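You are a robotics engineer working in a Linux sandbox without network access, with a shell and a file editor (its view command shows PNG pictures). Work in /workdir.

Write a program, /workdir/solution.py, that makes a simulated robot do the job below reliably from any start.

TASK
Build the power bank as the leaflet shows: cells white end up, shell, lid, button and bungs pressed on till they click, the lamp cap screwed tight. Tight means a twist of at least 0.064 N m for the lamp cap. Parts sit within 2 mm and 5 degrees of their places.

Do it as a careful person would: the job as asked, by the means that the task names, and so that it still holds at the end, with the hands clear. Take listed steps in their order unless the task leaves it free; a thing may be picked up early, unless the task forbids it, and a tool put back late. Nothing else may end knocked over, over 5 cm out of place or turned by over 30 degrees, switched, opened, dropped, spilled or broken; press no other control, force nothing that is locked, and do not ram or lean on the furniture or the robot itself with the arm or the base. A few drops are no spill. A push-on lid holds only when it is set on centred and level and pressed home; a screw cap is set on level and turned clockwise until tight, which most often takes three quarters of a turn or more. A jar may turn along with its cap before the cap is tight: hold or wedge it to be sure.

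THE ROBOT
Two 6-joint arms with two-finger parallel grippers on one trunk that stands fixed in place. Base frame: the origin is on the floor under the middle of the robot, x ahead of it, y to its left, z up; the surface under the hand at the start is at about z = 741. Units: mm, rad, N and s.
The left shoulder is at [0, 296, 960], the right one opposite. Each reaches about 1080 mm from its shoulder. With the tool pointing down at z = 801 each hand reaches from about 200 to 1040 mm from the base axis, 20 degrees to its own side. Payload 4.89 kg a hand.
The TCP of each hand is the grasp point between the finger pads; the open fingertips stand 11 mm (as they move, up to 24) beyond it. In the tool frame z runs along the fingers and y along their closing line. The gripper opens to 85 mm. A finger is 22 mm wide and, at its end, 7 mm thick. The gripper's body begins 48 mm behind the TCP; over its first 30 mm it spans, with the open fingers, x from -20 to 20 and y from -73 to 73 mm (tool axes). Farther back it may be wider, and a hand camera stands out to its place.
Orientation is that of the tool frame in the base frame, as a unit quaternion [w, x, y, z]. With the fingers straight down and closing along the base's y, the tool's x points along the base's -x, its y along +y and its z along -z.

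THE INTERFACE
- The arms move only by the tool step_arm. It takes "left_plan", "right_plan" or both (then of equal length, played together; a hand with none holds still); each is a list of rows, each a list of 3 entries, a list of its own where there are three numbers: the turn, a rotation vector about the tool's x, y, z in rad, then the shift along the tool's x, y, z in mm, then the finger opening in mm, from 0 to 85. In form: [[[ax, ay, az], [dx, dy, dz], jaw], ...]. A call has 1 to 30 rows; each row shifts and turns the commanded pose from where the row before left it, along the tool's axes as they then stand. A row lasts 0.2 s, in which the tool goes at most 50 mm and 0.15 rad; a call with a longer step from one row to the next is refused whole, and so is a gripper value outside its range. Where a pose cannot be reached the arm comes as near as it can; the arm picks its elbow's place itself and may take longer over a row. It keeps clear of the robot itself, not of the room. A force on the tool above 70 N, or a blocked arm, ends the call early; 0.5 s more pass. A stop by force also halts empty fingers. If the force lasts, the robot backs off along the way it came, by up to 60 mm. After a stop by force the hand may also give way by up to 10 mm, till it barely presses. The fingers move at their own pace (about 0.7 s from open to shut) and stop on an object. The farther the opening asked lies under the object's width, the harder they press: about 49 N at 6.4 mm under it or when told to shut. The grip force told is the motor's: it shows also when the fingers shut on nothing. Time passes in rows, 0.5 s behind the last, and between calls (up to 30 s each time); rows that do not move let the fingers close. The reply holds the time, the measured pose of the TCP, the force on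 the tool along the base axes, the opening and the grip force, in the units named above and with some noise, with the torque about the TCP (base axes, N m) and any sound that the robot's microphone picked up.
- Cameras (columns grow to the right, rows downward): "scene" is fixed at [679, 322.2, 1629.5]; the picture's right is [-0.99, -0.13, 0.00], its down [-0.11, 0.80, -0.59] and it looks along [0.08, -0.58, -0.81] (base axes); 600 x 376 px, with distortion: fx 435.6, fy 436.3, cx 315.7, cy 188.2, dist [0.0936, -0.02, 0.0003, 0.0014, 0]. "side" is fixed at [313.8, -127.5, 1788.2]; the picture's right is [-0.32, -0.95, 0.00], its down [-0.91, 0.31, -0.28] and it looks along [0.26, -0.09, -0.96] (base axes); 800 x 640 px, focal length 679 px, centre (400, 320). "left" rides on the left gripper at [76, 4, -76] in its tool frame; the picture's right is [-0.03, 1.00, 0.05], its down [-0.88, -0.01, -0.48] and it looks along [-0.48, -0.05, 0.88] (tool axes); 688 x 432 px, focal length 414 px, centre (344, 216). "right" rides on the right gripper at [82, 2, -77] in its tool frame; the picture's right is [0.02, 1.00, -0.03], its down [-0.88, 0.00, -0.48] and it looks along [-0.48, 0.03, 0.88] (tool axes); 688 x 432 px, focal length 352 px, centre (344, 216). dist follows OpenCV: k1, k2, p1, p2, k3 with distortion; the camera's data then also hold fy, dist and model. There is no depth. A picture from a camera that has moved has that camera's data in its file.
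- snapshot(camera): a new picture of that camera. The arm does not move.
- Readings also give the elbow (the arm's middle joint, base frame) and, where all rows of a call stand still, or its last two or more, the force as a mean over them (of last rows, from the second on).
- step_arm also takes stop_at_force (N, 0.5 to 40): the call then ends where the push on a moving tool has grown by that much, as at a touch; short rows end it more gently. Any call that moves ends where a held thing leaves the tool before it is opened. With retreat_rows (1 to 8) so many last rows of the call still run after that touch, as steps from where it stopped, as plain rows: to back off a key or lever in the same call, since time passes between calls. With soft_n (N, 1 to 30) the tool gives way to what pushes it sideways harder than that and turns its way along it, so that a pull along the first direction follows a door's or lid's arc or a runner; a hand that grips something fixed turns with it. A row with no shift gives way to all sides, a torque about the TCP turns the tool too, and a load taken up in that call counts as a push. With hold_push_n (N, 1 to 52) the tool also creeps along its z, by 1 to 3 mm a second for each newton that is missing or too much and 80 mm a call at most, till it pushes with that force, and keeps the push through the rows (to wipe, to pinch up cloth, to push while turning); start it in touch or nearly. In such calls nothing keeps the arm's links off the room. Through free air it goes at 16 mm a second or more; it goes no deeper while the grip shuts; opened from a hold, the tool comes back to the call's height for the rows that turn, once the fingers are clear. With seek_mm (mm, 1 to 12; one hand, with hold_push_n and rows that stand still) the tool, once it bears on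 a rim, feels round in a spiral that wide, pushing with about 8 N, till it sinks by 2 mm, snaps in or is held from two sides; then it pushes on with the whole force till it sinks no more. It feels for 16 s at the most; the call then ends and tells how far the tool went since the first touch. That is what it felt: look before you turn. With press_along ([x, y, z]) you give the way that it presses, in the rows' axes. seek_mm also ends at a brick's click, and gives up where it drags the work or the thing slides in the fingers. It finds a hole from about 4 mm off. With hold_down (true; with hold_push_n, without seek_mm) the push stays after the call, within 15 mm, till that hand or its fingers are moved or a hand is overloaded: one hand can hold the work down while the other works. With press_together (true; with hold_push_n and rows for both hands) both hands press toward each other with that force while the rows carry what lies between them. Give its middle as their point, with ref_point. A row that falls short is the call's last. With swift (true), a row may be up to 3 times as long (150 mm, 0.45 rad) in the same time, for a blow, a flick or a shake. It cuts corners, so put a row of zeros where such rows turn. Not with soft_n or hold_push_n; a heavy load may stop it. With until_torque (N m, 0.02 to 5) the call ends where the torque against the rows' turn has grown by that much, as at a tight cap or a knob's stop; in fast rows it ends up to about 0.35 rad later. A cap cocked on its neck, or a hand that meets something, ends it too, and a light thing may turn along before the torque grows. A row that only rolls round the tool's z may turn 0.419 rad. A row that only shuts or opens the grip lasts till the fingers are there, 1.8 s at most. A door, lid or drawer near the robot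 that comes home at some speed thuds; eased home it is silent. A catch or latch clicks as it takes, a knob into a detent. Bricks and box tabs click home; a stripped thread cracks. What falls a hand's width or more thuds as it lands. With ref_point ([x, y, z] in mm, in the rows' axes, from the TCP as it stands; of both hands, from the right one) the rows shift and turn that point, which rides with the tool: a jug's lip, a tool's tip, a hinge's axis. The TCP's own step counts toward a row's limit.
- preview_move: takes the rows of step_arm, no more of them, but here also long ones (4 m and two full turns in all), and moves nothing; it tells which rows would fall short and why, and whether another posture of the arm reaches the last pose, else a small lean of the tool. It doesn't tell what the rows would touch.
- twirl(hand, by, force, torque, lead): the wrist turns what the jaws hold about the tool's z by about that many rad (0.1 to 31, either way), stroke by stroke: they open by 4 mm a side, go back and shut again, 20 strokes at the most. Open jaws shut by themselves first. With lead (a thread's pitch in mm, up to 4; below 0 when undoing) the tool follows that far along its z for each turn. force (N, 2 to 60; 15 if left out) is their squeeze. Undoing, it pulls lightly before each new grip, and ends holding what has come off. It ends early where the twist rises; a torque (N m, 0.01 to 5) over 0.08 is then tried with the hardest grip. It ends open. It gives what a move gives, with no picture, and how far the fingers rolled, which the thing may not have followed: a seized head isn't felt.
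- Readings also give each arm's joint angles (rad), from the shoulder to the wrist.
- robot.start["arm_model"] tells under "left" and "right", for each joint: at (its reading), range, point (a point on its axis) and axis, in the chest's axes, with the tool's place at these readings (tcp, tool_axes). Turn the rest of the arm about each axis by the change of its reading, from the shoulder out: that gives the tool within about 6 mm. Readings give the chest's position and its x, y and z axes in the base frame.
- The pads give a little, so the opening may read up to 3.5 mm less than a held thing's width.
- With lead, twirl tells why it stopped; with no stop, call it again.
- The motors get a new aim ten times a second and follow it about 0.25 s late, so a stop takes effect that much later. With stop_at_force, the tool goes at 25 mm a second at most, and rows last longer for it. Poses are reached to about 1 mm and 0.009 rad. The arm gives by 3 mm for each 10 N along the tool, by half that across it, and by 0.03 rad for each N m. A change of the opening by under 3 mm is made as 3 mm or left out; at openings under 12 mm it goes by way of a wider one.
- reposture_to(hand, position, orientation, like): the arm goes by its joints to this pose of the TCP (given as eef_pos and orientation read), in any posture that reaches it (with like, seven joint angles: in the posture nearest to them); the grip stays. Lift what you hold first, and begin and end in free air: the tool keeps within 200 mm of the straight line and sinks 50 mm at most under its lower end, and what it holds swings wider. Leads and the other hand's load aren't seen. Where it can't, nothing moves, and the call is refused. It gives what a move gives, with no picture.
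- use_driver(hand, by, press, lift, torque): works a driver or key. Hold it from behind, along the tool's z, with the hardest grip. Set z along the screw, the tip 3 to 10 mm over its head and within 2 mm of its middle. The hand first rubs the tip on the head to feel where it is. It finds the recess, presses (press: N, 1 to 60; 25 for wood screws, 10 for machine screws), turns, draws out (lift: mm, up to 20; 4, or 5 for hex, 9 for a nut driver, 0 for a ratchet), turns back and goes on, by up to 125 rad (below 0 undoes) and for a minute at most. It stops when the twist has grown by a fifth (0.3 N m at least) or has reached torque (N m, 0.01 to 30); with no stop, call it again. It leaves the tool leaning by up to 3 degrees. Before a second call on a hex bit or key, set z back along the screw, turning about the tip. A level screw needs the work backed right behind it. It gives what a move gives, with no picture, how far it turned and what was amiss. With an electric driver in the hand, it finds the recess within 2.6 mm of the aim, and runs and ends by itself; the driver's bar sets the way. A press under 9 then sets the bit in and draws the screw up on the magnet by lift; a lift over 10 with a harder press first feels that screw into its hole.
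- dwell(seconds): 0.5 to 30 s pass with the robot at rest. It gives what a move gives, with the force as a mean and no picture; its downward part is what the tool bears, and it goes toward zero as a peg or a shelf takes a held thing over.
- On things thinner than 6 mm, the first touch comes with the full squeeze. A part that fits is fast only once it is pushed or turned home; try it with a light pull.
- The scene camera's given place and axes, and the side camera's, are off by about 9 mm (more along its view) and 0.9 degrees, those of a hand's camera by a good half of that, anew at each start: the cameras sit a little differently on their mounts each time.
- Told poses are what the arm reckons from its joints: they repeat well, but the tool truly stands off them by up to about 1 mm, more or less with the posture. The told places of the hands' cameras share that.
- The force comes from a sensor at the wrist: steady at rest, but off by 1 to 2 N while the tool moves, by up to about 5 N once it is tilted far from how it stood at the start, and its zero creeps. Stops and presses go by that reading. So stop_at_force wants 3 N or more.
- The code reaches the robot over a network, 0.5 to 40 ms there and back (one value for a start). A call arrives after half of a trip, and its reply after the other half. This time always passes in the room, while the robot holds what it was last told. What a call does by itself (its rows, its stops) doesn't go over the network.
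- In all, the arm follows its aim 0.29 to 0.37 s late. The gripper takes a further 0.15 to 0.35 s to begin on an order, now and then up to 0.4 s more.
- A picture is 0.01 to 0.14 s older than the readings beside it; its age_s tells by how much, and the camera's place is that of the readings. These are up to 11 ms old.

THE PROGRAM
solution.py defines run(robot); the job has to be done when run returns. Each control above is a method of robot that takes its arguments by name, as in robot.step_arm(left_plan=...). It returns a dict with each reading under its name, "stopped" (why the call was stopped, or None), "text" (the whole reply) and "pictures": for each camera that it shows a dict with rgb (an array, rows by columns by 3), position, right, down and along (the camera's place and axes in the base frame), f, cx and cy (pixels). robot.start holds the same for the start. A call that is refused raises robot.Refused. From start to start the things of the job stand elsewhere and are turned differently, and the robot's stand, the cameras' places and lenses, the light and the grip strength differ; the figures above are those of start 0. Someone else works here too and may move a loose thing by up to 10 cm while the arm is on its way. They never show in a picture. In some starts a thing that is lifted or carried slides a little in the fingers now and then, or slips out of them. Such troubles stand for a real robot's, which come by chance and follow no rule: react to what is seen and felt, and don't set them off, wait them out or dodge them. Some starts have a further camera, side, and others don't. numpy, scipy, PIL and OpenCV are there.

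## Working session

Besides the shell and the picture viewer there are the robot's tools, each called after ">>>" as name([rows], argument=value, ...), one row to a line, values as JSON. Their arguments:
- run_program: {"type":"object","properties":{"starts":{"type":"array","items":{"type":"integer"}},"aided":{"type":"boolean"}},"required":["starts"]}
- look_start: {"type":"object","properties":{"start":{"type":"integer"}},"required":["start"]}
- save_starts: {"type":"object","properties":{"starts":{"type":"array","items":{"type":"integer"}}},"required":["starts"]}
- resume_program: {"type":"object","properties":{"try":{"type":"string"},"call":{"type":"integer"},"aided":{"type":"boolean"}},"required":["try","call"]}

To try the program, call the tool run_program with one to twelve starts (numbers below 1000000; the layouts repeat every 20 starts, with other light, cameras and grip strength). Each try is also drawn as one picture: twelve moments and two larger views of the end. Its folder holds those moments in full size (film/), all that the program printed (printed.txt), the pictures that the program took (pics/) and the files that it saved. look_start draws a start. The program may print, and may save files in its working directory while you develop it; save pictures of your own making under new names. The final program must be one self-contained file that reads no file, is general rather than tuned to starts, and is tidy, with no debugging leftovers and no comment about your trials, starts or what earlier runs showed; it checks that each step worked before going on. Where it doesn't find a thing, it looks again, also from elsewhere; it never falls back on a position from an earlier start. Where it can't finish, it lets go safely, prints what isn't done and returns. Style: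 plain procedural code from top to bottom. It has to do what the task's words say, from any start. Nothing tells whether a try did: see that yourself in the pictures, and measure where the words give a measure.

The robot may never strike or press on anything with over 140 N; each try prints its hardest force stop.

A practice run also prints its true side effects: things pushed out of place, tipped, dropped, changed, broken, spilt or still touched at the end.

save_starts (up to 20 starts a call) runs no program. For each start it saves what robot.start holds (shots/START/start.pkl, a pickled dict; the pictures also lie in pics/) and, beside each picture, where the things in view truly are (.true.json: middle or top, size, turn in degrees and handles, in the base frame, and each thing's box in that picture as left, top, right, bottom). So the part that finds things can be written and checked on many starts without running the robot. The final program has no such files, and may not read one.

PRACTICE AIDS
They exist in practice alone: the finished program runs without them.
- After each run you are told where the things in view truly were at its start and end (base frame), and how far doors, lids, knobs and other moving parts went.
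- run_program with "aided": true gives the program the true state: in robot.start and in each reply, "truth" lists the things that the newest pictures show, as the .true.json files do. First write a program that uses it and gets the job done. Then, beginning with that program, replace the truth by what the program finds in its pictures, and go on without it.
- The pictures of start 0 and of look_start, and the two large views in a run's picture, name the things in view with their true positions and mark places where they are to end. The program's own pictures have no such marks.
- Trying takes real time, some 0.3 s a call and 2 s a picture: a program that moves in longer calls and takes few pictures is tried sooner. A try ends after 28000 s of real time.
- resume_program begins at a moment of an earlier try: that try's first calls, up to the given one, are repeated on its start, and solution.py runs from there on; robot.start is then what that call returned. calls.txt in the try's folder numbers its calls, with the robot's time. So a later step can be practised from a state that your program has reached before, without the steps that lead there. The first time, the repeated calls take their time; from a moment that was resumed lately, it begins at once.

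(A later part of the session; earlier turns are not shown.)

```bash
cd /workdir/dev; cat src/d_move.py src/e_see.py
```

```text
# ---------------------------------------------------------------- moving

def told(hand):
    return told_pose(STATE["reply"], hand)


def told_load(hand):
    return told(hand) @ STATE[hand]["load"]["grip"]


def opening(hand):
    return STATE["reply"][hand + "_opening"]


def grips(hand, hold):
    """Whether the fingers press on something of about this hold's width."""
    width = hold["width"] * STATE["scale"]
    return opening(hand) > max(width - 10, width / 2) and STATE["reply"][hand + "_grasp_force"] > 3.5


def listen(reply):
    STATE["sounds"] += re.findall("snap|click|pop", str(reply.get("heard")))
    return reply


def resync(hand):
    """Takes the pose that the arm was stopped at as the one it is told to keep."""
    arm, pose = STATE[hand], told(hand)
    if length(rotation_vector(invert(pose) @ arm["aim"])) < 0.012:
        pose[:3, :3] = arm["aim"][:3, :3]
    arm.update(aim=pose, sent=pose, trim=np.eye(4))


def command(side, control, **arguments):
    try:
        STATE["reply"] = listen(getattr(STATE["robot"], control)(**arguments))
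    except STATE["robot"].Refused as refusal:
        resync(side)
        raise Trouble(f"the {side} arm refused a move: {refusal}") from None


def lose(kind, pose, why):
    """Gives up this go, and notes that the part has to be looked for, starting from this pose."""
    STATE["astray"][kind] = pose
    raise Trouble(f"the {kind} {why}")


def follow(hand, poses, jaw=None, **options):
    """Plays the poses as rows. Tells whether a stop ended them."""
    arm = STATE[hand]
    if jaw is not None:
        arm["jaw"] = float(np.clip(jaw, 0, 85))
    for first in range(0, len(poses), 30):
        rows = []
        for pose in poses[first:first + 30]:
            move = invert(arm["sent"]) @ pose @ arm["trim"]
            rows.append([rotation_vector(move).tolist(), move[:3, 3].tolist(), arm["jaw"]])
            arm.update(aim=pose, sent=pose @ arm["trim"])
        command(hand, "step_arm", **{hand + "_plan": rows}, **options)
        stopped = bool(STATE["reply"]["stopped"])
        if stopped or "hold_push_n" in options:
            resync(hand)
        if arm["load"] and not grips(hand, arm["load"]["hold"]):
            load, arm["load"] = arm["load"], None
            lose(load["kind"], told(hand) @ load["grip"], "slipped out of the fingers")
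        if stopped:
            return True
    return False


def line(hand, start, end, stride=45.0):
    """Poses on the straight way between two, turning so that the wrist stays within its range."""
    rolls = roll_of(hand, start), roll_of(hand, end)
    count = max(1, int(np.ceil(length(end[:3, 3] - start[:3, 3]) / stride)))
    while count < 200:
        poses = []
        for t in np.arange(1, count) / count:
            between = (1 - t) * start + t * end
            poses.append(rolled_pose(hand, between[:3, 3], unit(between[:3, 2]), (1 - t) * rolls[0] + t * rolls[1]))
        poses.append(end)
        steepest = max(length(rotation_vector(invert(a) @ b)) for a, b in zip([start] + poses, poses))
        if steepest < 0.14:
            return poses
        count = int(count * steepest / 0.135) + 1
    raise Trouble(f"the {hand} wrist cannot turn that way")


def glide(hand, goal, stride=45.0, jaw=None, **options):
    return follow(hand, line(hand, STATE[hand]["aim"], goal, stride), jaw, **options)


def settle(hand, goal):
    """Goes gently to a pose and makes up for what the arm misses it by, also in the moves that follow.
    Tells whether it touched something."""
    arm = STATE[hand]
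    point = arm["load"]["grip"][:3, 3] if arm["load"] else np.zeros(3)
    stopped = glide(hand, goal, 5, stop_at_force=8)
    for _ in range(7):
        miss = apply(goal, point) - apply(told(hand), point)
        if stopped or length(miss[:2]) < 0.33 and abs(miss[2]) < 0.8:
            break
        arm["trim"] = invert(goal) @ shift(*0.7 * miss) @ goal @ arm["trim"]
        stopped = follow(hand, [goal])
    return stopped


def set_jaw(hand, jaw):
    follow(hand, [STATE[hand]["aim"]], jaw)


def load_balls(hand):
    load = STATE[hand]["load"]
    return None if load is None else moved_balls(load["grip"], load["balls"])


def raised(pose, jaw, load=None):
    """The pose lifted till the empty hand passes over everything, or a load over what stands near."""
    balls = moved_balls(pose, hand_balls(jaw) if load is None else np.vstack([hand_balls(jaw), load]))
    floor = np.full(len(balls), STATE["table"] + (TRANSIT if load is None else CARRY))
    for thing in [] if load is None else STATE["things"]:
        hull, middle = hull_of(thing["kind"], thing["pose"]), middle_of(thing["kind"], thing["pose"])
        apart = length(balls[:, :2] - middle[:2]) - balls[:, 3] - length((hull - middle)[:, :2]).max()
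        floor = np.maximum(floor, hull[:, 2].max() + 30 - 1.5 * np.maximum(apart - 25, 0))
    return shift(0, 0, max(0, (floor + balls[:, 3] - balls[:, 2]).max())) @ pose


def route(hand, goal, jaw):
    """A way up, across and down that keeps clear of the room: straight, by a detour or back the way the hand came."""
    start, trail, load = STATE[hand]["aim"], STATE[hand]["trail"], load_balls(hand)
    first, last = raised(start, jaw, load), raised(goal, jaw, load)
    stride, sag = (45, 0) if load is None else (25, 200)
    ends = [(pose[:3, 2], roll_of(hand, pose)) for pose in (first, last)]
    level = np.array([0, 0, -1.0]), (ends[0][1] + ends[1][1]) / 2
    hubs = [[]]
    if "bench" in STATE:
        for point in apply(STATE["bench"], DETOURS):
            hubs += [[rolled_pose(hand, point, *turn) for turn in turns] for turns in ([level], [ends[0], level, ends[1]])]
    least = min(2.0, room_gap(hand, first, jaw, load), room_gap(hand, last, jaw, load)) - 2
    for hub in hubs + [trail[:count] for count in range(1, len(trail) + 1)]:
        stops = [first] + hub + [last]
        across = [pose for a, b in zip(stops, stops[1:]) for pose in line(hand, a, b, stride)]
        across = [raised(shift(0, 0, -sag) @ pose, jaw, load) for pose in across]
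        if all(room_gap(hand, pose, jaw, load) >= least for pose in across):
            STATE[hand]["trail"] = (stops[-2::-1] + trail)[:20]
            stops = [start, first, first] + across + [last, goal, goal]
            return [pose for a, b in zip(stops, stops[1:]) for pose in line(hand, a, b, stride + 1)]
    STATE[hand]["shy"] += 6
    raise Trouble(f"no free way for the {hand} hand")


def travel(hand, goal, jaw=None):
    """Takes the hand over the things to a pose in free air."""
    STATE[hand]["trim"] = np.eye(4)
    for _ in range(2):
        if follow(hand, route(hand, goal, STATE[hand]["jaw"] if jaw is None else jaw), jaw):
            STATE["knocks"] += 1
            raise (Trouble if STATE["knocks"] < 2 else Stuck)(f"the {hand} arm met something on its way")
        miss = invert(goal) @ told(hand)
        if length(miss[:3, 3]) < 3 and length(rotation_vector(miss)) < 0.025:
            return
        resync(hand)
    raise Trouble(f"the {hand} hand did not get to its place")


def park(hand):
    side = 1 if hand == "left" else -1
    point = np.array([370, 450 if hand == "left" else -170, 1230.0])
    if length(STATE[hand]["aim"][:3, 3] - point) > 20:
        travel(hand, rolled_pose(hand, point, np.array([0, 0, -1.0]), side * -0.2), 85)
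    note_parked(hand)


def take_turn(hand):
    """Gets the other arm out of this one's way."""
    park(OTHER[hand])


# ---------------------------------------------------------------- pictures

CHANNELS = {"grey": (.33, .34, .33), "purple": (.5, -1, .5), "warm": (.7, .3, -1), "lemon": (-.6, 1.3, -.7),
            "red": (1, -.7, -.3), "teal": (-1.1, .8, .3), "green": (-.9, 1.5, -.6)}
PAINTS = {"purple": (245, 295, .3), "red": (-25, 24, .4), "orange": (0, 40, .4), "yellow": (39, 66, .5),
          "green": (85, 170, .17), "teal": (150, 204, .38)}       # least and greatest hue, least saturation


def camera_pose(picture):
    pose = shift(*picture["position"])
    pose[:3, :3] = Rotation.from_matrix(np.array([picture["right"], picture["down"], picture["along"]]).T).as_matrix()
    return pose


def snap(hand):
    picture = listen(STATE["robot"].snapshot(camera=hand))["pictures"][hand]
    return prepared({"hand": hand, "rgb": picture["rgb"], "told": camera_pose(picture), "f": picture["f"],
                     "centre": np.array([picture["cx"] - .5, picture["cy"] - .5]), "jaw": opening(hand)})


def prepared(view):
    """Masks the hand's own fingers and takes out the colour cast, which their grey shows."""
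    arm, tool = STATE[view["hand"]], tool_at(view)
    tip, half = tip_depth(view["jaw"]), view["jaw"] / 2
    pads, free = None, np.zeros(view["rgb"].shape[:2], np.uint8)
    free[2:-2, 2:-2] = 1
    for side in (-1, 1):
        pads = paint(view, apply(tool, box(16, 3, tip - 34, tip - 12, 0, side * (half + 3.5))), pads)
        pad = box(23.5, 9, tip - 40, tip, 0, side * (half + 3.9))
        link = np.vstack([box(20, 12, tip - 9, tip - 6, 0, side * (half + 8)),
                          box(26, 24, tip - 50, tip - 38, 0, side * (half + 11))])
        knuckle = np.vstack([box(34, 22, tip - 52, tip - 42, 0, side * (half + 11)),
                             box(40, 60, -66, -50, 0, side * 45)])
        for body in (pad, link, knuckle):
            paint(view, apply(tool, body), free, 0)
    white = arm.setdefault("white", view["rgb"][pads > 0].mean(0))
    return {**view, "rgb": view["rgb"] * np.float32(white.mean() / white), "free": free}


def eye(view):
    return view["told"] @ STATE[view["hand"]]["error"]


def tool_at(view):
    return view["told"] @ invert(STATE[view["hand"]]["mount"])


def project(view, points, camera=None):
    local = apply(invert(eye(view) if camera is None else camera), points)
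    return local[..., :2] / np.maximum(local[..., 2:], 1) * view["f"] + view["centre"]


def on_level(view, pixels, z):
    flat = (np.asarray(pixels, float) - view["centre"]) / view["f"]
    camera = eye(view)
    way = np.concatenate([flat, np.ones(flat.shape[:-1] + (1,))], -1) @ camera[:3, :3].T
    return camera[:3, 3] + way * (z - camera[2, 3]) / np.minimum(way[..., 2:], -0.05)


def sample(image, pixels, how=cv2.INTER_LINEAR):
    grid = np.asarray(pixels, np.float32)
    flat = grid.reshape(-1, 1, 2) if grid.ndim < 3 else grid
    values = [cv2.remap(image, rows, None, how) for rows in np.array_split(flat, 1 + len(flat) // 30000)]
    return np.concatenate(values).reshape(grid.shape[:-1] + image.shape[2:])


def shows(view, points):
    """Which of the points lie in the picture and clear of the fingers."""
    return sample(view["free"], project(view, points), cv2.INTER_NEAREST) > 0


def channel(view, name):
    if name not in view:
        view[name] = cv2.GaussianBlur(view["rgb"] @ np.float32(CHANNELS[name]), (0, 0), 0.7)
    return view[name]


def silhouette(view, points):
    return cv2.convexHull(np.clip(project(view, points), -5000, 5000).astype(np.float32))


def paint(view, points, mask=None, value=1):
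    """Fills the outline of a convex body in a mask."""
    mask = np.zeros(view["rgb"].shape[:2], np.uint8) if mask is None else mask
    return cv2.fillConvexPoly(mask, np.round(silhouette(view, points) * 8).astype(np.int32), value, shift=3)


def painted(view, colour):
    """The mask of the pixels that have this colour."""
    if "paints" not in view:
        hue, saturation, value = cv2.split(cv2.cvtColor(cv2.GaussianBlur(view["rgb"], (0, 0), 0.7), cv2.COLOR_RGB2HSV))
        masks = {name: ((hue - low) % 360 < high - low) & (saturation > least) & (saturation * value > 9)
                 for name, (low, high, least) in PAINTS.items()}
        masks["green"] &= value < 0.8 * np.median(value)
        masks["black"] = (value < 0.55 * np.median(value)) & (saturation * value < 14)
        view["paints"] = {name: mask & (view["free"] > 0) for name, mask in masks.items()}
    return view["paints"][colour]


def spots(view, z, radius, sign):
    """The places on a level where bright (sign 1) or dark (sign -1) round spots show, the clearest first."""
    corner = on_level(view, view["centre"], z) - [450, 450, 0]
    square = rectangle(100, 100, 0, 450, 450)
    warp = cv2.getPerspectiveTransform(np.float32(project(view, corner + square)), np.float32(square[:, :2]))
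    image = cv2.warpPerspective(np.log(channel(view, "grey") + 25), warp, (900, 900), borderMode=cv2.BORDER_REPLICATE)
    disc = np.float32(np.clip(radius + 0.5 - np.hypot(*np.mgrid[-24:25, -24:25]), 0, 1))
    kernel = disc - cv2.GaussianBlur(disc, (0, 0), 2.2)
    strength = cv2.filter2D(image, -1, sign * kernel / kernel[kernel > 0].sum())
    strength *= cv2.warpPerspective(view["free"], warp, (900, 900))
    rows, columns = np.nonzero((strength >= cv2.dilate(strength, np.ones((15, 15)))) & (strength > 0.06))
    return corner + np.stack([columns, rows, 0 * rows], 1)[np.argsort(-strength[rows, columns])[:120]]


def grids(points, sizes):
    """The places (pose, scale, count) where points form the two rows of four of the cells, best first."""
    flat = points[:, 0] + 1j * points[:, 1]
    model = np.array([complex(x, y) for x, y in CELL_GRID])
    apart = np.abs(flat[:, None] - flat)
    found = []
    for i, j in zip(*np.nonzero((apart > 75 * sizes[0]) & (apart < 75 * sizes[1]))):
        miss = np.abs((flat[i] + (model - model[0]) * (flat[j] - flat[i]) / 75)[:, None] - flat)
        hit = miss.min(1) < 3.5
        if hit.sum() >= 6:
            turn, middle = np.polyfit(model[hit], flat[miss.argmin(1)[hit]], 1)
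            found.append((upright([middle.real, middle.imag, points[0, 2]], np.angle(turn)), abs(turn),
                          hit.sum() - miss.min(1)[hit].mean() / 4))
    return sorted(found, key=lambda item: -item[2])


def outline_samples(view, camera, pose, size, loops):
    """Points on a part's outlines with their outward directions in the picture, loop by loop."""
    source = apply(invert(pose), camera[:3, 3]) / size
    for loop in loops:
        corners = loop["points"]
        if loop["facing"] and loop["facing"] * (source[2] - corners[0, 2]) < 0.15 * length(source):
            continue
        pixels = project(view, apply(pose, corners * size), camera).astype(np.float32)
        order = cv2.convexHull(pixels, returnPoints=False).ravel()
        points, normals = [], []
        for i, j in zip(order, np.roll(order, -1)):
            span = length(corners[j] - corners[i])
            trim = min(loop.get("round", 0) / span, 0.4)
            count = int(np.clip(max(span / 2.5, length(pixels[j] - pixels[i]) / 5), 1, 24))
            t = trim + (1 - 2 * trim) * (np.arange(count)[:, None] + .5) / count
            points += list(corners[i] * (1 - t) + corners[j] * t)
            normals += [unit((pixels[j] - pixels[i])[::-1] * [1, -1])] * count
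        points, normals = np.array(points), np.array(normals)
        seen = sample(view["free"], project(view, apply(pose, points * size), camera), cv2.INTER_NEAREST) > 0
        if "well" in loop:
            depth, radius = loop["well"]
            mouth = points + (source - points) * depth / (source[2] - points[:, 2:])
            seen &= length((mouth - corners.mean(0))[:, :2]) < radius
        if seen.any():
            yield points[seen], normals[seen], loop


def signed(fall, sign):
    return sign * fall if sign else np.abs(fall)


def edge_points(image, pixels, normals, sign, reach):
    """The steepest fall (sign 1), rise (sign -1) or either (sign 0) of the image along each outward normal."""
    steps = np.arange(-reach - 1, reach + 1.01, 0.25)
    profile = sample(image, pixels[:, None] + steps[:, None] * normals[:, None], cv2.INTER_CUBIC)
    slope = signed(profile[:, :-4] - profile[:, 4:], sign)
    best = np.clip(slope.argmax(1), 1, slope.shape[1] - 2)
    before, peak, after = (slope[np.arange(len(best)), best + k] for k in (-1, 0, 1))
    offset = steps[best + 2] + 0.125 * np.clip((before - after) / np.minimum(before - 2 * peak + after, -1e-6), -2, 2)
    return pixels + offset[:, None] * normals, (np.abs(offset) < reach) & (peak > 3.5)


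def fit(views, loops, pose, axes, spread, reaches=(6, 3, 2)):
    """Moves a part till its outlines lie on the pictures' edges.

    spread gives the uncertainty of the shift and the turn in the frame axes, then,
    if wanted, of the scale and of the camera's shift and turn; 0 holds a value fixed.
    Returns the pose, the share of the outline that was met, the scale and the camera's error.
    """
    spread = np.r_[spread, np.zeros(13 - len(spread))]

    def unpack(free):
        x = np.zeros(13)
        x[spread > 0] = free * spread[spread > 0]
        return (axes @ shift(*x[:3]) @ spin(*x[3:6]) @ invert(axes) @ pose, STATE["scale"] * (1 + x[6]),
                shift(*x[7:10]) @ spin(*x[10:]))

    def misses(free):
        place, size, off = unpack(free)
        return np.concatenate([((project(view, apply(place, points * size), camera @ off) - edges) * normals).sum(1)
                               for view, camera, points, edges, normals in matches])

    free = np.zeros((spread > 0).sum())
    for reach in reaches:
        place, size, off = unpack(free)
        matches, total = [], 0
        for view in views:
            camera, found = eye(view) @ off, []
            for points, normals, loop in outline_samples(view, camera, place, size, loops):
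                pixels = project(view, apply(place, points * size), camera)
                edges, good = edge_points(channel(view, loop["channel"]), pixels, normals, loop["sign"], reach)
                found.append((points[good], edges[good], normals[good]))
                total += len(points)
            if found:
                matches.append((view, eye(view), *map(np.concatenate, zip(*found))))
        if sum(len(match[2]) for match in matches) < max(8, total / 5):
            return pose, 0.0, STATE["scale"], np.eye(4)
        soft = max(0.5, reach / 4)
        free = least_squares(lambda x: np.r_[soft * np.arcsinh(misses(x) / soft), 0.6 * x], free,
                             loss="soft_l1", f_scale=2 * soft, max_nfev=12, xtol=1e-3).x
    place, size, off = unpack(free)
    return place, (np.abs(misses(free)) < 1).sum() / total, size, off


def ranked(views, loops, poses):
    """Poses that look much alike, sorted by how well their outlines meet the pictures' edges."""
    poses = np.array(poses)
    scores = np.zeros(len(poses))
    for view in views:
        for points, normals, loop in outline_samples(view, eye(view), poses[len(poses) // 2], STATE["scale"], loops):
            pixels = project(view, np.einsum("pij,nj->pni", poses[:, :3, :3], points * STATE["scale"])
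                             + poses[:, None, :3, 3])
            image = channel(view, loop["channel"])
            fall = signed(sample(image, pixels - 2 * normals) - sample(image, pixels + 2 * normals), loop["sign"])
            scores += (np.clip(fall, -10, 25) * sample(view["free"], pixels, cv2.INTER_NEAREST)).sum(1)
    return poses[np.argsort(-scores)]
```

```bash
cd /workdir/dev; cat src/f_setup.py; sed -n 1,250p src/g_find.py
```

```text
# ---------------------------------------------------------------- getting to know the bench

def heading_to(hand, point):
    out = point - STATE[hand]["base"]
    return np.arctan2(out[1], out[0])


def look_at(hand, target, yaw, tilt, distance, aside=0.0, low=False):
    """A picture of the target from that far and as near that side as reach and room allow, or None."""
    arm = STATE[hand]
    options = [(turn, lean) for turn in np.arange(-5, 6) * 0.25 for lean in np.arange(9) * 0.12]
    for turn, lean in sorted(options, key=lambda option: np.hypot(0.4 * option[0], option[1])):
        pose = spin(0, 0, yaw + turn) @ spin(0, tilt - lean, 0) @ DOWN
        pose[:3, 3] = target - apply(pose @ arm["mount"] @ arm["error"], [aside, -0.08 * distance, distance])
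        pose = raised(pose, 85.0, np.array([[0, 0, 30, 20.0]]) if low else None)
        if room_gap(hand, pose, 85.0) > 12:
            travel(hand, pose, 85)
            return snap(hand)
    return None


def holder_in(view, z):
    """The holder's pose and scale as they seem on a level, or None."""
    grey = channel(view, "grey")
    deck = np.array([[x, y, HOLDER_TOP] for x in (47, 60) for y in (-12, 0, 12)]
                    + [[x, 0, HOLDER_TOP] for x in (-42, -17, 8)])
    found = []
    for pose, size, count in grids(spots(view, z, 6, 1), (0.78, 1.25))[:12]:
        for place in (pose, pose @ spin(0, 0, np.pi)):
            place = place @ shift(-CELLS_X * size, 0, 0)
            points = apply(place, deck * size)
            shade = sample(grey, project(view, points)).mean() / np.median(grey)
            if shade < 0.6 and shows(view, points).all():
                found.append((shade - 0.15 * count, place, size))
    return min(found, key=lambda item: item[0])[1:] if found else None


def set_bench(holder):
    """Takes the table's height and the bench's direction from the holder in its jig."""
    STATE["table"] = holder[2, 3] - 2.3 - 10 * STATE["scale"]
    STATE["bench"] = upright([*holder[:2, 3], STATE["table"]], yaw_of(holder) + (np.pi if holder[1, 0] > 0 else 0))
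    STATE["leaflet"] = STATE["bench"] @ EASEL, (-320, 0, -150), (320, 330, 0)
    STATE["things"] = [{"kind": "holder", "pose": holder, "fitted": True}]


def calibrate(hand):
    """Finds the error of the hand's camera from pictures of the holder from several sides.

    Returns the holder's pose as this arm reckons it and the kit's scale.
    """
    take_turn(hand)
    arm, pose = STATE[hand], STATE["things"][0]["pose"]
    marks = np.array([[x + CELLS_X, y, 0] for x, y in CELL_GRID])
    middle = apply(pose, marks.mean(0))
    sights = []
    for yaw, tilt, distance, aside in ((1.45, 0.5, 225, 0), (1.2, 0.0, 225, 0), (0, 0.1, 330, -110), (0, 0.1, 230, 70),
                                       (-1.2, 0.0, 225, 0), (-1.45, 0.5, 225, 0)):
        view = look_at(hand, middle, heading_to(hand, middle) + yaw, tilt, distance, aside)
        found = view and holder_in(view, pose[2, 3])
        if found:
            sights.append((view, apply(found[0], marks * found[1])))
    sights = [(view, points) for view, points in sights
              if length(points - np.median([other for _, other in sights], axis=0)).max() < 19]
    if len(sights) < 4:
        raise Trouble(f"the {hand} camera saw the holder too seldom")
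    spread = np.array([20, 20, 20, 0.1, 0.1, 5, 5, 5, 0.01, 0.01, 0.01])

    def unpack(x):
        x = x * spread
        return (upright(middle + x[:3], x[3]) @ shift(*-middle) @ pose, STATE["scale"] + x[4],
                arm["error"] @ shift(*x[5:8]) @ spin(*x[8:]))

    def misses(x):
        place, size, error = unpack(x)
        return np.concatenate([(project(view, apply(place, marks * size), view["told"] @ error)
                                - project(view, points)).ravel() for view, points in sights] + [2 * x])

    scale = STATE["scale"]
    pose, STATE["scale"], arm["error"] = unpack(least_squares(misses, np.zeros(11), loss="soft_l1").x)
    pose, share, size, off = fit([view for view, _ in sights], PARTS["holder"]["loops"], pose, upright(middle, 0),
                                 [5, 5, 5, 0, 0, 0.05, 0.05, 5, 5, 5, 0.02, 0.02, 0.02], (5, 3, 2, 1.5))
    arm["error"], STATE["scale"] = arm["error"] @ off if share > 0.6 else np.eye(4), scale
    if share <= 0.6:
        raise Trouble(f"the {hand} camera's pictures of the holder do not agree")
    return pose, size


def find_holder():
    """Finds the holder, and with it the kit's scale, the bench and the right camera's error."""
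    for x, y, yaw in ((740, -170, 0), (660, -280, 0), (760, -20, 0.3), (560, -150, 0), (850, -250, 0), (600, -400, 0)):
        view = look_at("right", np.array([x, y, STATE["table"]]), yaw, 0.2, 470)
        found = view and holder_in(view, STATE["table"] + 12)
        if found:
            set_bench(found[0])
            try:
                pose, STATE["scale"] = calibrate("right")
                STATE["right"]["reckoning"] = np.eye(4)
                return set_bench(pose)
            except Trouble as trouble:
                print(trouble)
    raise Stuck("the cell holder was not found")


def enlist_left():
    """Finds how the left arm's reckoning differs from the right one's. Without that it stays idle."""
    try:
        pose, size = calibrate("left")
        STATE["left"]["reckoning"] = shift(*(pose - STATE["things"][0]["pose"])[:3, 3])
        note("left", six(invert(STATE["things"][0]["pose"]) @ pose), 100 * (size / STATE["scale"] - 1))
    except Trouble as trouble:
        print(trouble)


# ---------------------------------------------------------------- finding the parts

def hull_of(kind, pose=STANDING):
    return apply(pose, PARTS[kind]["hull"] * STATE["scale"])


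def middle_of(kind, pose):
    corners = hull_of(kind)
    return apply(pose, (corners.min(0) + corners.max(0)) / 2)


def resting(kind, rest, point, yaw, lift=0.0):
    """The pose of a part that lies in this way with its middle over a point of the table."""
    solids = np.array(PARTS[kind]["solids"]) * STATE["scale"]
    foot = (solids[:, :3] @ rest[2, :3] - solids[:, 3:6] @ np.abs(rest[2, :3])).min()
    x, y, _ = middle_of(kind, rest)
    return upright([*point[:2], STATE["table"] + lift - foot], yaw) @ shift(-x, -y, 0) @ rest


def coat_of(kind):
    return [body * STATE["scale"] for body in PARTS[kind].get("coat", [PARTS[kind]["hull"]])]


def held_loops(kind):
    return PARTS[kind].get("held", PARTS[kind]["loops"])


def end_for_end(kind, pose):
    return pose @ shift(*2 * coat_of(kind)[0].mean(0)) @ DOWN


def padded(thing, margin):
    corners = hull_of(thing["kind"])
    return apply(thing["pose"], corners + margin * np.sign(np.round(corners - corners.mean(0), 3)))


def loose(kind):
    return [thing for thing in STATE["things"] if thing["kind"] == kind and not thing["fitted"]]


def fitted(kind):
    return [thing for thing in STATE["things"] if thing["kind"] == kind and thing["fitted"]]


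def missing():
    return [kind for kind, part in PARTS.items() if len(loose(kind) + fitted(kind)) < part["count"]]


def forget(thing):
    STATE["things"] = [other for other in STATE["things"] if other is not thing]


def things_gap(balls, things):
    """The least distance from the balls to these things."""
    least = 99.0
    for thing in things:
        local = apply(invert(thing["pose"]), balls[:, :3])
        if (length(local) - balls[:, 3]).min() < 125 + least:
            solids = np.array(PARTS[thing["kind"]]["solids"])[:, None] * STATE["scale"]
            outside = np.abs(local - solids[..., :3]) - solids[..., 3:6]
            beside = outside[..., :2] + solids[..., 6:]
            beside = length(np.maximum(beside, 0)) + np.minimum(beside.max(-1), 0) - solids[..., 6]
            both = np.stack([beside, outside[..., 2]], -1)
            least = min(least, (length(np.maximum(both, 0)) + np.minimum(both.max(-1), 0) - balls[:, 3]).min())
    return least


def blob_guesses(kind, view):
    """Poses whose silhouettes cover a patch of the part's colour."""
    part = PARTS[kind]
    mask = cv2.morphologyEx(painted(view, part["colour"]).astype(np.uint8), cv2.MORPH_OPEN, np.ones((2, 2)))
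    for contour in cv2.findContours(mask, cv2.RETR_EXTERNAL, cv2.CHAIN_APPROX_SIMPLE)[0]:
        blob = cv2.convexHull(contour).astype(np.float32) - 0.5
        area, (centre, _, _) = cv2.contourArea(blob), cv2.minAreaRect(blob)
        for rest in part["sought"] if area > 25 else []:
            start = on_level(view, centre, middle_of(kind, resting(kind, rest, (0, 0), 0))[2])

            def misfit(x):
                outline = silhouette(view, hull_of(kind, resting(kind, rest, start[:2] + x[:2], x[2] / 30)))
                common = cv2.intersectConvexConvex(blob, outline)[0]
                return 1 - common / (area + cv2.contourArea(outline) - common)

            first = min((np.array([0, 0, 30 * yaw]) for yaw in np.arange(0, np.pi, 0.2)), key=misfit)
            if misfit(first) < 0.62:
                best = minimize(misfit, first, method="Nelder-Mead",
                                options={"initial_simplex": first + 3 * np.eye(4, 3), "xatol": .3, "fatol": .01})
                if best.fun < 0.45:
                    yield resting(kind, rest, start[:2] + best.x[:2], best.x[2] / 30)


def shade(view, pose, marks):
    """How bright these points of a part show against the table; hidden ones count as in between."""
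    points, grey = apply(pose, marks * STATE["scale"]), channel(view, "grey")
    return np.where(shows(view, points), sample(grey, project(view, points)) / np.median(grey[::8, ::8]), 0.7).mean()


def guesses(kind, view):
    """The poses at which a picture seems to show such a part."""
    table, scale = STATE["table"], STATE["scale"]
    if "sought" in PARTS[kind]:
        yield from blob_guesses(kind, view)
    if kind == "cell":
        for point in spots(view, table + 2 + 64 * scale, 7 * scale, 1):
            pose = resting(kind, STANDING, point, 0, 2)
            if painted(view, "purple")[paint(view, hull_of(kind, pose)) > 0].mean() > 0.1:
                yield pose
    if kind == "board":
        for stand in STATE["stands"][-3:]:
            for middle in (-42, 0, 42):
                yield ranked([view], PORTS, [
                    resting(kind, STANDING, apply(stand, [(middle + x) * scale, y, 0]), yaw_of(stand) + yaw, 4)
                    for x in range(-10, 11) for y in range(-6, 7) for yaw in (-0.1, 0, 0.1)])[0]
    if kind == "lid":
        for point in spots(view, table + 17 * scale, 8.4 * scale, 1)[:30]:
            poses = [upright([*point[:2], table], yaw) @ shift(-NECK_X * scale, 0, 0) for yaw in np.arange(0, 6.28, 0.03)]
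            if shade(view, poses[0], circle(19, 11.5, NECK_X)) < 0.6:
                yield min(poses, key=lambda pose: shade(view, pose, box(80, 48, 11.5, 11.5, 24)))
    if kind == "cap":
        for point in spots(view, table + 11 * scale, 13.5 * scale, 1)[:40]:
            yield resting(kind, STANDING, point, 0)
    if kind == "spacer":
        for pose, _, _ in grids(spots(view, table + 5 + 10 * scale, 5.4 * scale, -1), (0.93 * scale, 1.07 * scale))[:12:4]:
            yield resting(kind, STANDING, pose[:3, 3], yaw_of(pose), 5)


def overturned(kind, view):
    """The poses at which a picture seems to show the hollow of the cap or the pockets of the spacer."""
    scale = STATE["scale"]
    points = spots(view, STATE["table"] + 15.5 * scale, 10 * scale, -1)
    if kind == "cap":
        return [resting(kind, DOWN, point, 0) for point in points[:30]]
    return [resting(kind, DOWN, pose[:3, 3], yaw_of(pose)) for pose, _, _ in grids(points, (0.9 * scale, 1.1 * scale))[:12:4]]


def upside_down(views, shell):
    """Whether the shell's large letters, which belong above the small ones, show below them."""
    rows = np.array([[[x, 27.5, side * z] for x in range(-44, 45)] for side in (1, -1) for z in (6, 8, 10, 12, 19)])
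    middle, evidence = shell @ shift(*middle_of("shell", STANDING)), 0.0
    for view in views:
        source = apply(invert(middle), eye(view)[:3, 3])
        points = apply(middle, rows * [1, np.sign(source[1]), 1] * STATE["scale"])
        seen = shows(view, points).all(0)
        if abs(source[1]) > 30 + 0.35 * length(source) and seen.mean() > 0.5:
            shades = sample(view["rgb"], project(view, points))[:, seen, 0].mean(1).reshape(2, 5)
            above, below = shades[:, :4].mean(1) - shades[:, 4]
            evidence += below - above
    return evidence > 5


def refined(kind, views, pose, reaches=(6, 3, 2), askew=False):
    """A part's pose fitted to the pictures, and the share of its outline that they bear out."""
    axes = upright(middle_of(kind, pose), yaw_of(pose))
    if askew:
        return fit(views, held_loops(kind), pose, axes, [4, 4, 1.5, 0.04, 0.04, 0.1], reaches)[:2]
    standing = tilt_of(pose) < 0.5
    lean = 0.04 if standing and kind in CARDS else 0
    lift = 4.0 if kind in ("spacer", "plate") else 2.0 if standing and kind == "cell" else 0.3
    turn = 0 if standing and PARTS[kind]["turns"] is ALL_ROUND else 0.15
    pose, share, _, _ = fit(views, PARTS[kind]["loops"], pose, axes, [6, 6, lift, 0, lean, turn], reaches)
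    if lean:
        top = shift(*2 * middle_of(kind, STANDING))
        pose = upright((pose @ top)[:3, 3], yaw_of(pose)) @ invert(top)
    if kind == "shell" and upside_down(views, pose):
        pose = end_for_end(kind, pose)
    return pose, share


def detect(kind, views, finder=guesses):
    """All that looks like this part, as (pose, share), the likeliest first."""
    found = []
    for view in views:
        for pose in finder(kind, view):
            middle = middle_of(kind, pose)
            if on_bench(view, middle) and not any(length(middle - middle_of(kind, other)) < 9 and share > 0.75
                                                  for other, share in found):
                pose, share = refined(kind, [view], pose)
                if share > 0.5:
                    found.append(refined(kind, [v for v in views if v is view or shows(v, hull_of(kind, pose)).mean() > .6],
                                         pose, (5, 3, 2)))
    best = []
    for pose, share in sorted(found, key=lambda item: -item[1]):
        if share > 0.4 and all(length(middle_of(kind, pose) - middle_of(kind, other)) > 15 for other, _ in best):
            best.append((pose, share))
    return best


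def on_bench(view, point):
    """Whether a point lies over the free table and not behind the leaflet, whose drawings look like parts."""
    x, y, _ = apply(invert(STATE["bench"]), point)
    leaflet, low, high = STATE["leaflet"]
    source, end = apply(invert(leaflet), [eye(view)[:3, 3], point])
    crossing = source + (end - source) * source[2] / (source[2] - end[2])
    drawn = end[2] < 0 < source[2] and low[0] < crossing[0] < high[0] and low[1] < crossing[1] < high[1]
    return not drawn and -600 < x < WALL_X and FRONT_Y < y < WALL_Y


def find_leaflet(views):
    """Narrows the room kept for the leaflet to where its edges show. Tells whether they did."""
    def edges(size):
        return [loop(rectangle(420, 297, 0, 0, 148.5) * size / STATE["scale"], "grey")]

    pose = ranked(views, edges(1), [STATE["bench"] @ upright([0, y, 0], yaw) @ spin(1.08, 0, 0)
                                    for y in range(160, 240) for yaw in np.arange(-0.04, 0.041, 0.01)])[0]
    grown = ranked(views, edges(1), [pose @ shift(x, 0, 0) @ np.diag([size, size, 1, 1]) for x in range(-150, 151, 3)
                                     for size in np.arange(0.88, 1.125, 0.01)])[0]
    size, pose[:3, 3] = length(grown[:3, 0]), grown[:3, 3]
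    pose, share, _, _ = fit(views, edges(size), pose, upright(pose[:3, 3], yaw_of(pose)), [5, 5, 0, 0.02, 0, 0.02])
    if share > 0.5:
        STATE["leaflet"] = pose, (-212 * size, -3, -150), (212 * size, 300 * size, 1)
    return share > 0.5


def add_loose(kind, pose, share=1.0, **more):
    STATE["things"].append({"kind": kind, "pose": pose, "share": share, "fitted": False, "askew": False, "fetched": False,
                            **more})


def unclaimed(kind, pose):
    """Whether no known thing stands where this part seems to be."""
    middle = np.array([[*middle_of(kind, pose)[:2], STATE["table"] + z, 0] for z in (3, 8, 12, 30)])
    return things_gap(middle, STATE["things"]) > 1.5


def take_stock(views):
    """Lists the missing parts that the pictures show, but for those that may have fallen."""
    for kind in missing():
        for pose, share in [] if kind in STATE["astray"] else detect(kind, views):
            wanted = PARTS[kind]["count"] - len(fitted(kind)) - len(loose(kind))
            if unclaimed(kind, pose) and (wanted > 0 or wanted > -2 and share > 0.7):
                add_loose(kind, pose, share)
                if kind in CARDS:
                    STATE["stands"].append(pose)


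def survey():
    """Looks the whole table over, from other places each time. Returns the pictures."""
    take_turn("right")
    bench, (turn, nudge) = STATE["bench"], ((0, 0), (0.5, 40), (-0.5, -40), (1.2, 0))[STATE["surveys"] % 4]
    STATE["surveys"] += 1
    views = [look_at("right", apply(bench, [x + nudge, y + nudge / 2, 0]), yaw_of(bench) + np.pi / 2 + turn, 0.25, 440)
             for x, y in ((-310, -170), (-310, 150), (-30, 150), (250, 150), (250, -170), (-30, -170))]
    return [view for view in views if view]


def find_parts():
    """Finds the leaflet and lists the loose parts."""
    found = False
    for _ in range(2):
        if missing() or not found:
            views = survey()
```

```bash
cd /workdir/dev; sed -n 251,450p src/g_find.py; cat src/h_grasp.py
```

```text
            found = found or find_leaflet(views)
            take_stock(views)
            note("missing", missing(), found, STATE["scale"], STATE["table"])


# ---------------------------------------------------------------- finding a part that has fallen or been moved

def stray_paint(kind, view):
    """The picture as 1 where the part's colour shows on no known thing like it, 0 where it may be hidden, else -1."""
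    evidence = -np.float32(view["free"])
    for thing in STATE["things"]:
        paint(view, padded(thing, 0), evidence, -0.2)
    mask = cv2.morphologyEx(np.uint8(painted(view, PARTS[kind]["colour"])), cv2.MORPH_CLOSE, np.ones((3, 3)))
    cv2.drawContours(evidence, cv2.findContours(mask, cv2.RETR_EXTERNAL, cv2.CHAIN_APPROX_SIMPLE)[0], -1, 1, -1)
    for other in WARM if kind in WARM else (kind,):
        for thing in loose(other) + (fitted(other) if other in SMALL or kind not in SMALL else []):
            paint(view, padded(thing, 2), evidence, 0)
    return {**view, "rgb": evidence}


def stray_points(marked):
    """For each patch of colour, the point on its line of sight that the other pictures bear out best."""
    heights, points = np.arange(2, 125, 2), []
    blurred = [cv2.blur(view["rgb"], (7, 7)) for view in marked]
    for view in marked:
        _, _, stats, centres = cv2.connectedComponentsWithStats(np.uint8(view["rgb"] > 0))
        for centre in centres[1:][stats[1:, cv2.CC_STAT_AREA] > 25]:
            ray = np.array([on_level(view, centre, STATE["table"] + z) for z in heights])
            votes = sum(sample(image, project(other, ray)) for other, image in zip(marked, blurred)) - heights / 120
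            point = ray[votes > votes.max() - 0.15].mean(0)
            if votes.max() > 0.3 and on_bench(view, point):
                points.append((votes.max(), point))
    points.sort(key=lambda item: -item[0])
    return [point for i, (_, point) in enumerate(points) if all(length(point - other) > 9 for _, other in points[:i])]


def silhouette_fit(kind, marked, point, rounds):
    """The pose near a point in which the part best covers its colour in the pictures, and how well it does."""
    coat = coat_of(kind)
    corners, centre = np.vstack(coat), coat[0].mean(0)
    radius, patches = length(corners - centre).max(), []
    for view in marked:
        zoom = 28 / radius * length(eye(view)[:3, 3] - point) / view["f"]
        offset = 40 - zoom * project(view, point)
        patches.append({**view, "f": zoom * view["f"], "centre": zoom * view["centre"] + offset,
                        "rgb": cv2.warpAffine(view["rgb"], np.column_stack([zoom * np.eye(2), offset]), (80, 80))})
    evidence = np.array([patch["rgb"] for patch in patches])
    coloured, bare = np.maximum(evidence, 0).ravel(), np.maximum(-evidence, 0).ravel()

    def placed(turn, x):
        return shift(*point + radius * x[:3]) @ spin(*x[3:]) @ turn @ shift(*-centre)

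    def overlap(pose):
        cover = np.zeros_like(evidence)
        for patch, mask in zip(patches, cover):
            for body in coat:
                paint(patch, apply(pose, body), mask)
        above = apply(pose, corners)[:, 2].min() - STATE["table"]
        return cover.ravel() @ coloured / (1 + coloured.sum() + cover.ravel() @ bare) - 0.01 * abs(min(above, 4))

    groups = [[spin(0, 0, yaw) @ rest @ flip for yaw in ALL_ROUND]
              for rest in (STANDING, ON_END, ON_SIDE) for flip in (STANDING, spin(np.pi, 0, 0) if rest is not ON_END else DOWN)]
    groups += [[spin(*turn) for turn in Rotation.random(100, random_state=seed).as_rotvec()] for seed in range(3)]
    poses = []
    for group in groups:
        x = np.zeros(6)
        turn = max(group, key=lambda turn: overlap(placed(turn, x)))
        for stride in (0.2, -0.08)[:rounds]:
            x = minimize(lambda x: -overlap(placed(turn, x)), x, method="Nelder-Mead",
                         options={"initial_simplex": x + stride * np.eye(7, 6), "maxfev": 160}).x
        poses.append(placed(turn, x))
    pose = max(poses, key=overlap)
    return pose, overlap(pose)


def end_contrast(kind, views, pose):
    """How clearly the marks of the part's end show where this pose has them; below 0 if they should and do not."""
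    name, high, low, facing = PARTS[kind]["ends"]
    points, contrasts = apply(pose, np.array([high, low]) * STATE["scale"]), []
    for view in views:
        slant = facing * unit(eye(view)[:3, 3] - points[1].mean(0)) @ pose[:3, 2] if facing else 1
        if slant > 0.3 and shows(view, points).all():
            (high, low), grey = (sample(channel(view, one), project(view, points)).mean(1) for one in (name, "grey"))
            contrasts.append((high - low) / grey.sum() - 0.13)
    return max(contrasts, default=0.0)


def right_way_round(kind, views, pose):
    """Of the poses with this silhouette, the one that the marks show, or else the handiest, fitted to the edges."""
    ways = np.linspace(-0.2, 0.2, 27) * max(20, np.ptp(hull_of(kind)[:, 2]))
    poses = [ranked(views, held_loops(kind), [end @ upright([0, 0, way], yaw) for way in ways])[0]
             for yaw in (BOTH_WAYS if kind == "lid" else (0,)) for end in (pose, end_for_end(kind, pose))]
    poses, shares = zip(*[refined(kind, views, pose, (5, 3, 2), askew=True) for pose in poses])
    pose = poses[kind == "shell" and bool(upside_down(views, poses[0]))]
    if "ends" in PARTS[kind]:
        note("ends", *[end_contrast(kind, views, pose) for pose in poses], "shares", *shares)
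        pose = poses[np.argmax([end_contrast(kind, views, pose) + share / 2 + 0.03 * pose[2, 2]
                                for pose, share in zip(poses, shares)])]
    if kind == "divider":
        pose = max(poses, key=lambda pose: pose[:3, 2] @ (unit(STATE["right"]["base"] - pose[:3, 3]) + [0, 0, 3]))
    if PARTS[kind]["turns"] is ALL_ROUND:
        pose = pose @ spin(0, 0, np.arctan2(pose[2, 1], pose[2, 0]))
    return pose


def sightings(kind, views, near=None):
    """Where the pictures show such a part that is not on the list, however it lies, as (pose, merit), best first.

    Near a given point, each is worked out with care.
    """
    found = []
    if "colour" in PARTS[kind]:
        marked = [stray_paint(kind, view) for view in views]
        points = [point for point in stray_points(marked) if near is None or length((point - near)[:2]) < 50]
        found = [silhouette_fit(kind, marked, point, 0) for point in points[:25]]
        if found and near is not None:
            found = [silhouette_fit(kind, marked, points[np.argmax([merit for _, merit in found])], 2)]
    else:
        loops = PARTS[kind]["loops"]
        starts = [ranked(views, loops, [shift(*way * unit((eye(view) - pose)[:3, 3])) @ pose for way in range(-8, 40)])[0]
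                  for view in views for finder in (guesses, overturned) for pose, _ in detect(kind, [view], finder)[:3]]
        starts = [pose for pose in starts if unclaimed(kind, pose)]
        if kind in STATE["astray"]:
            starts.append(ranked(views, loops, [shift(0, 0, -fall) @ STATE["astray"][kind] for fall in range(-15, 130)])[0])
        found = [fit([view for view in views if shows(view, hull_of(kind, pose)).mean() > 0.5], loops, pose, pose,
                     [4, 4, 4, 0.1, 0.1, 0.1])[:2] for pose in starts if near is None or length((pose[:3, 3] - near)[:2]) < 50]
    return sorted(found, key=lambda item: -item[1])


def look_round(point, turns, tilt, distance, low=False):
    take_turn("right")
    views = [look_at("right", point, heading_to("right", point) + turn, tilt, distance, low=low) for turn in turns]
    return [view for view in views if view]


def examine(kind, pose, merit):
    """The pose of a part that was sighted, from close pictures all round it, or None if it is not there."""
    point, found = middle_of(kind, pose), []
    views = look_round(point, (2.3, 0.8, -0.8, -2.3), -0.3, 190 + length(np.ptp(hull_of(kind), axis=0)), low=True)
    if kind in CARDS and tilt_of(pose) < 0.01 and refined(kind, views, pose)[1] > 0.7:
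        return refined(kind, views, pose)[0]        # it stands in a slot, which hides its foot
    for pose, merit in sightings(kind, views, point)[:1] + [(pose, merit / 2)]:
        pose = right_way_round(kind, views, pose)
        share = refined(kind, views, pose, (2,), askew=True)[1]
        note("examined", kind, merit, share, six(invert(STATE["bench"]) @ pose)[:3], np.degrees(tilt_of(pose)))
        found.append((merit + share, pose))
    merit, pose = max(found, key=lambda item: item[0])
    return pose if merit > 1 else None


def search(kind):
    """Looks for a part round the place where it was last, then all over the table, and lists it if it is found."""
    last, seen = STATE["astray"].get(kind), []
    for attempt in range(3):
        if attempt or last is None:
            views = survey()
        else:
            views = look_round(np.r_[middle_of(kind, last)[:2], STATE["table"] + 20], (1.1, 0, -1.1), 0.2, 360)
        take_stock(views)
        if last is None and loose(kind):
            return
        standing = [(pose, share) for pose, share in detect(kind, views) if unclaimed(kind, pose)]
        for pose, merit in sorted(sightings(kind, views)[:3] + standing[:2], key=lambda item: -item[1]):
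            middle = middle_of(kind, pose)
            note("sighting", kind, merit, apply(invert(STATE["bench"]), middle))
            if merit > 0.3 and all(length(middle - other) > 20 for other in seen):
                seen.append(middle)
                pose = examine(kind, pose, merit)
                if pose is not None:
                    STATE["astray"].pop(kind, None)
                    return adopt(kind, pose)
    STATE["astray"].pop(kind, None)
    take_stock(views)


def squared(kind, pose):
    """The pose as lying square on a face, and on the table, if it nearly does."""
    middle, axis = shift(*middle_of(kind, pose)), pose[:3, np.abs(pose[2, :3]).argmax()]
    square = middle @ spin(*np.cross(axis, [0, 0, np.sign(axis[2])])) @ invert(middle) @ pose
    if length(hull_of(kind, pose) - hull_of(kind, square)).max() > (4 if kind in CARDS else 2.5):
        return pose
    lift = (square - resting(kind, spin(*rotation_vector(square)), (0, 0), 0))[2, 3]
    return shift(0, 0, -lift if lift < 2 else 0) @ square


def adopt(kind, pose):
    """Lists a part as it was found."""
    pose = squared(kind, pose)
    askew = tilt_of(pose) > 0.02
    add_loose(kind, pose if askew else upright(pose[:3, 3], yaw_of(pose)), askew=askew)


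# ---------------------------------------------------------------- choosing a grip

def grip_of(hold):
    """The tool's pose in the part's frame."""
    scale = STATE["scale"]
    tool = DOWN @ spin(0, hold["tilt"], 0)
    pad = apply(tool, [[x, 0, tip_depth(hold["width"] * scale) - z] for x in range(-11, 12) for z in range(30)])
    lift = hold["low"] * scale - pad[:, 2].min()
    middle = pad[pad[:, 2] + lift <= hold["high"] * scale, 0].mean()
    place = upright([*np.multiply(hold["point"], scale), lift], hold["yaw"])
    return invert(hold["frame"]) @ place @ shift(hold["aside"] - middle, 0, 0) @ tool


def jaw_for(hold):
    return min(85.0, hold["width"] * STATE["scale"] + hold["spare"])


def hand_gap(tool, jaw, things):
    """The room in mm that the hand has to spare from the table and these things."""
    balls = moved_balls(tool, hand_balls(jaw))
    large = balls[:, 3] > 10
    balls[:, 3] += 3 * large
    return min((balls[:, 2] - balls[:, 3] - 12 * large).min() - STATE["table"] + 2.5, things_gap(balls, things))


def backed(tool, distance):
    return tool @ shift(0, 0, -distance)


def holds_of(kind, pose, askew=False):
    """The holds on a part. If it lies askew, the same faces may also be taken from whichever side is up."""
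    holds = PARTS[kind]["holds"]
    for plain in [way for way in holds if askew and way["tilt"] == way["aside"] == 0]:
        centre = invert(plain["frame"]) @ upright([*plain["point"], (plain["low"] + plain["high"]) / 2], plain["yaw"])
        up = (pose @ centre)[2]
        frame = invert(centre @ spin(0, np.arctan2(up[0], up[2]), 0))
        (x, y, z), frame[:3, 3] = -frame[:3, 3], 0
        heights = apply(frame, PARTS[kind]["hull"])[:, 2]
        low = max(z - 7, heights.min() + min(1.5, np.ptp(heights) - 2.5))
        tilts = FLAT + (-.57, -.75) + (STEEP if np.ptp(heights) > 2.5 else (.3, -.3))   # only a pad's corner holds a card
        holds = holds + hold(plain["width"], low, z + 1, [(x, y)], BOTH_WAYS, tilts, (0, -3, 3), plain["cost"],
                             frame=frame, spare=9, squeeze=plain["squeeze"], fetch=plain["fetch"])
    return [{**way, "grip": grip_of(way)} for way in holds]


def access(hand, kind, pose, hold, others):
    """The best way to have this hold on a part at this pose, as (cost, tool pose); the cost is infinite if there is none."""
    jaw, grip = jaw_for(hold), hold["grip"]
    best = np.inf, None
    for turn in PARTS[kind]["turns"]:
        tool = pose @ spin(0, 0, turn) @ grip
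        if tool[2, 2] > -0.4 or abs(tool[2, 1]) > 0.7:
            continue
        cost = 0.3 * abs(roll_of(hand, tool)) + 10 * abs(tool[2, 1])
        cost += sum(6 / (1 + (length(apply(snag, PADS) - apply(tool, PADS)).mean() / 12) ** 2) for snag in STATE["snags"])
        room = cost < best[0] and min(room_gap(hand, place, jaw) for place in (tool, raised(backed(tool, LOOK_BACK), jaw)))
        if room > 5:
            gap = min(hand_gap(tool, hold["width"] * STATE["scale"], others),
                      *[hand_gap(backed(tool, back), jaw, others) for back in (0, 12, 25, 45)])
            sweep = np.vstack([moved_balls(backed(tool, back), hand_balls(jaw)) for back in range(0, 16, 3)])
            own = things_gap(sweep, [{"kind": kind, "pose": pose}])
            cost += 0.2 * max(0, 20 - room) + 2 * max(0, 3 - gap, 2 - own) + 0.1 * max(0, 10 - gap)
            if min(gap, own) > 0.3 and cost < best[0]:
                best = cost, tool
    return best


def plan(thing, goals, fetching=False, pose=None, among=None):
    """The best hand and hold to take a thing from where it is, or from a given pose, to one of the goals, or None."""
    kind, others = thing["kind"], [other for other in among or STATE["things"] if other is not thing]
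    pose = thing["pose"] if pose is None else pose
    best = {"cost": np.inf}
    for hold in sorted(holds_of(kind, pose, thing["askew"]), key=lambda hold: hold["cost"]):
        for hand, extra in (("right", 0), ("left", 3 if fetching or kind in CARDS else np.inf)):
            cost = hold["cost"] + extra + STATE[hand]["shy"]
            if cost < best["cost"] and "reckoning" in STATE[hand] and (fetching or not hold["fetch"]):
                taking, take = access(hand, kind, pose, hold, others)
                for goal, far in goals:
                    if cost + taking + far < best["cost"]:
                        putting, put = access(hand, kind, goal, hold, others)
                        if cost + taking + far + putting < best["cost"]:
                            best = {"cost": cost + taking + far + putting, "hand": hand, "hold": hold, "take": take,
                                    "goal": put @ invert(hold["grip"])}
    return best if "hand" in best else None
```

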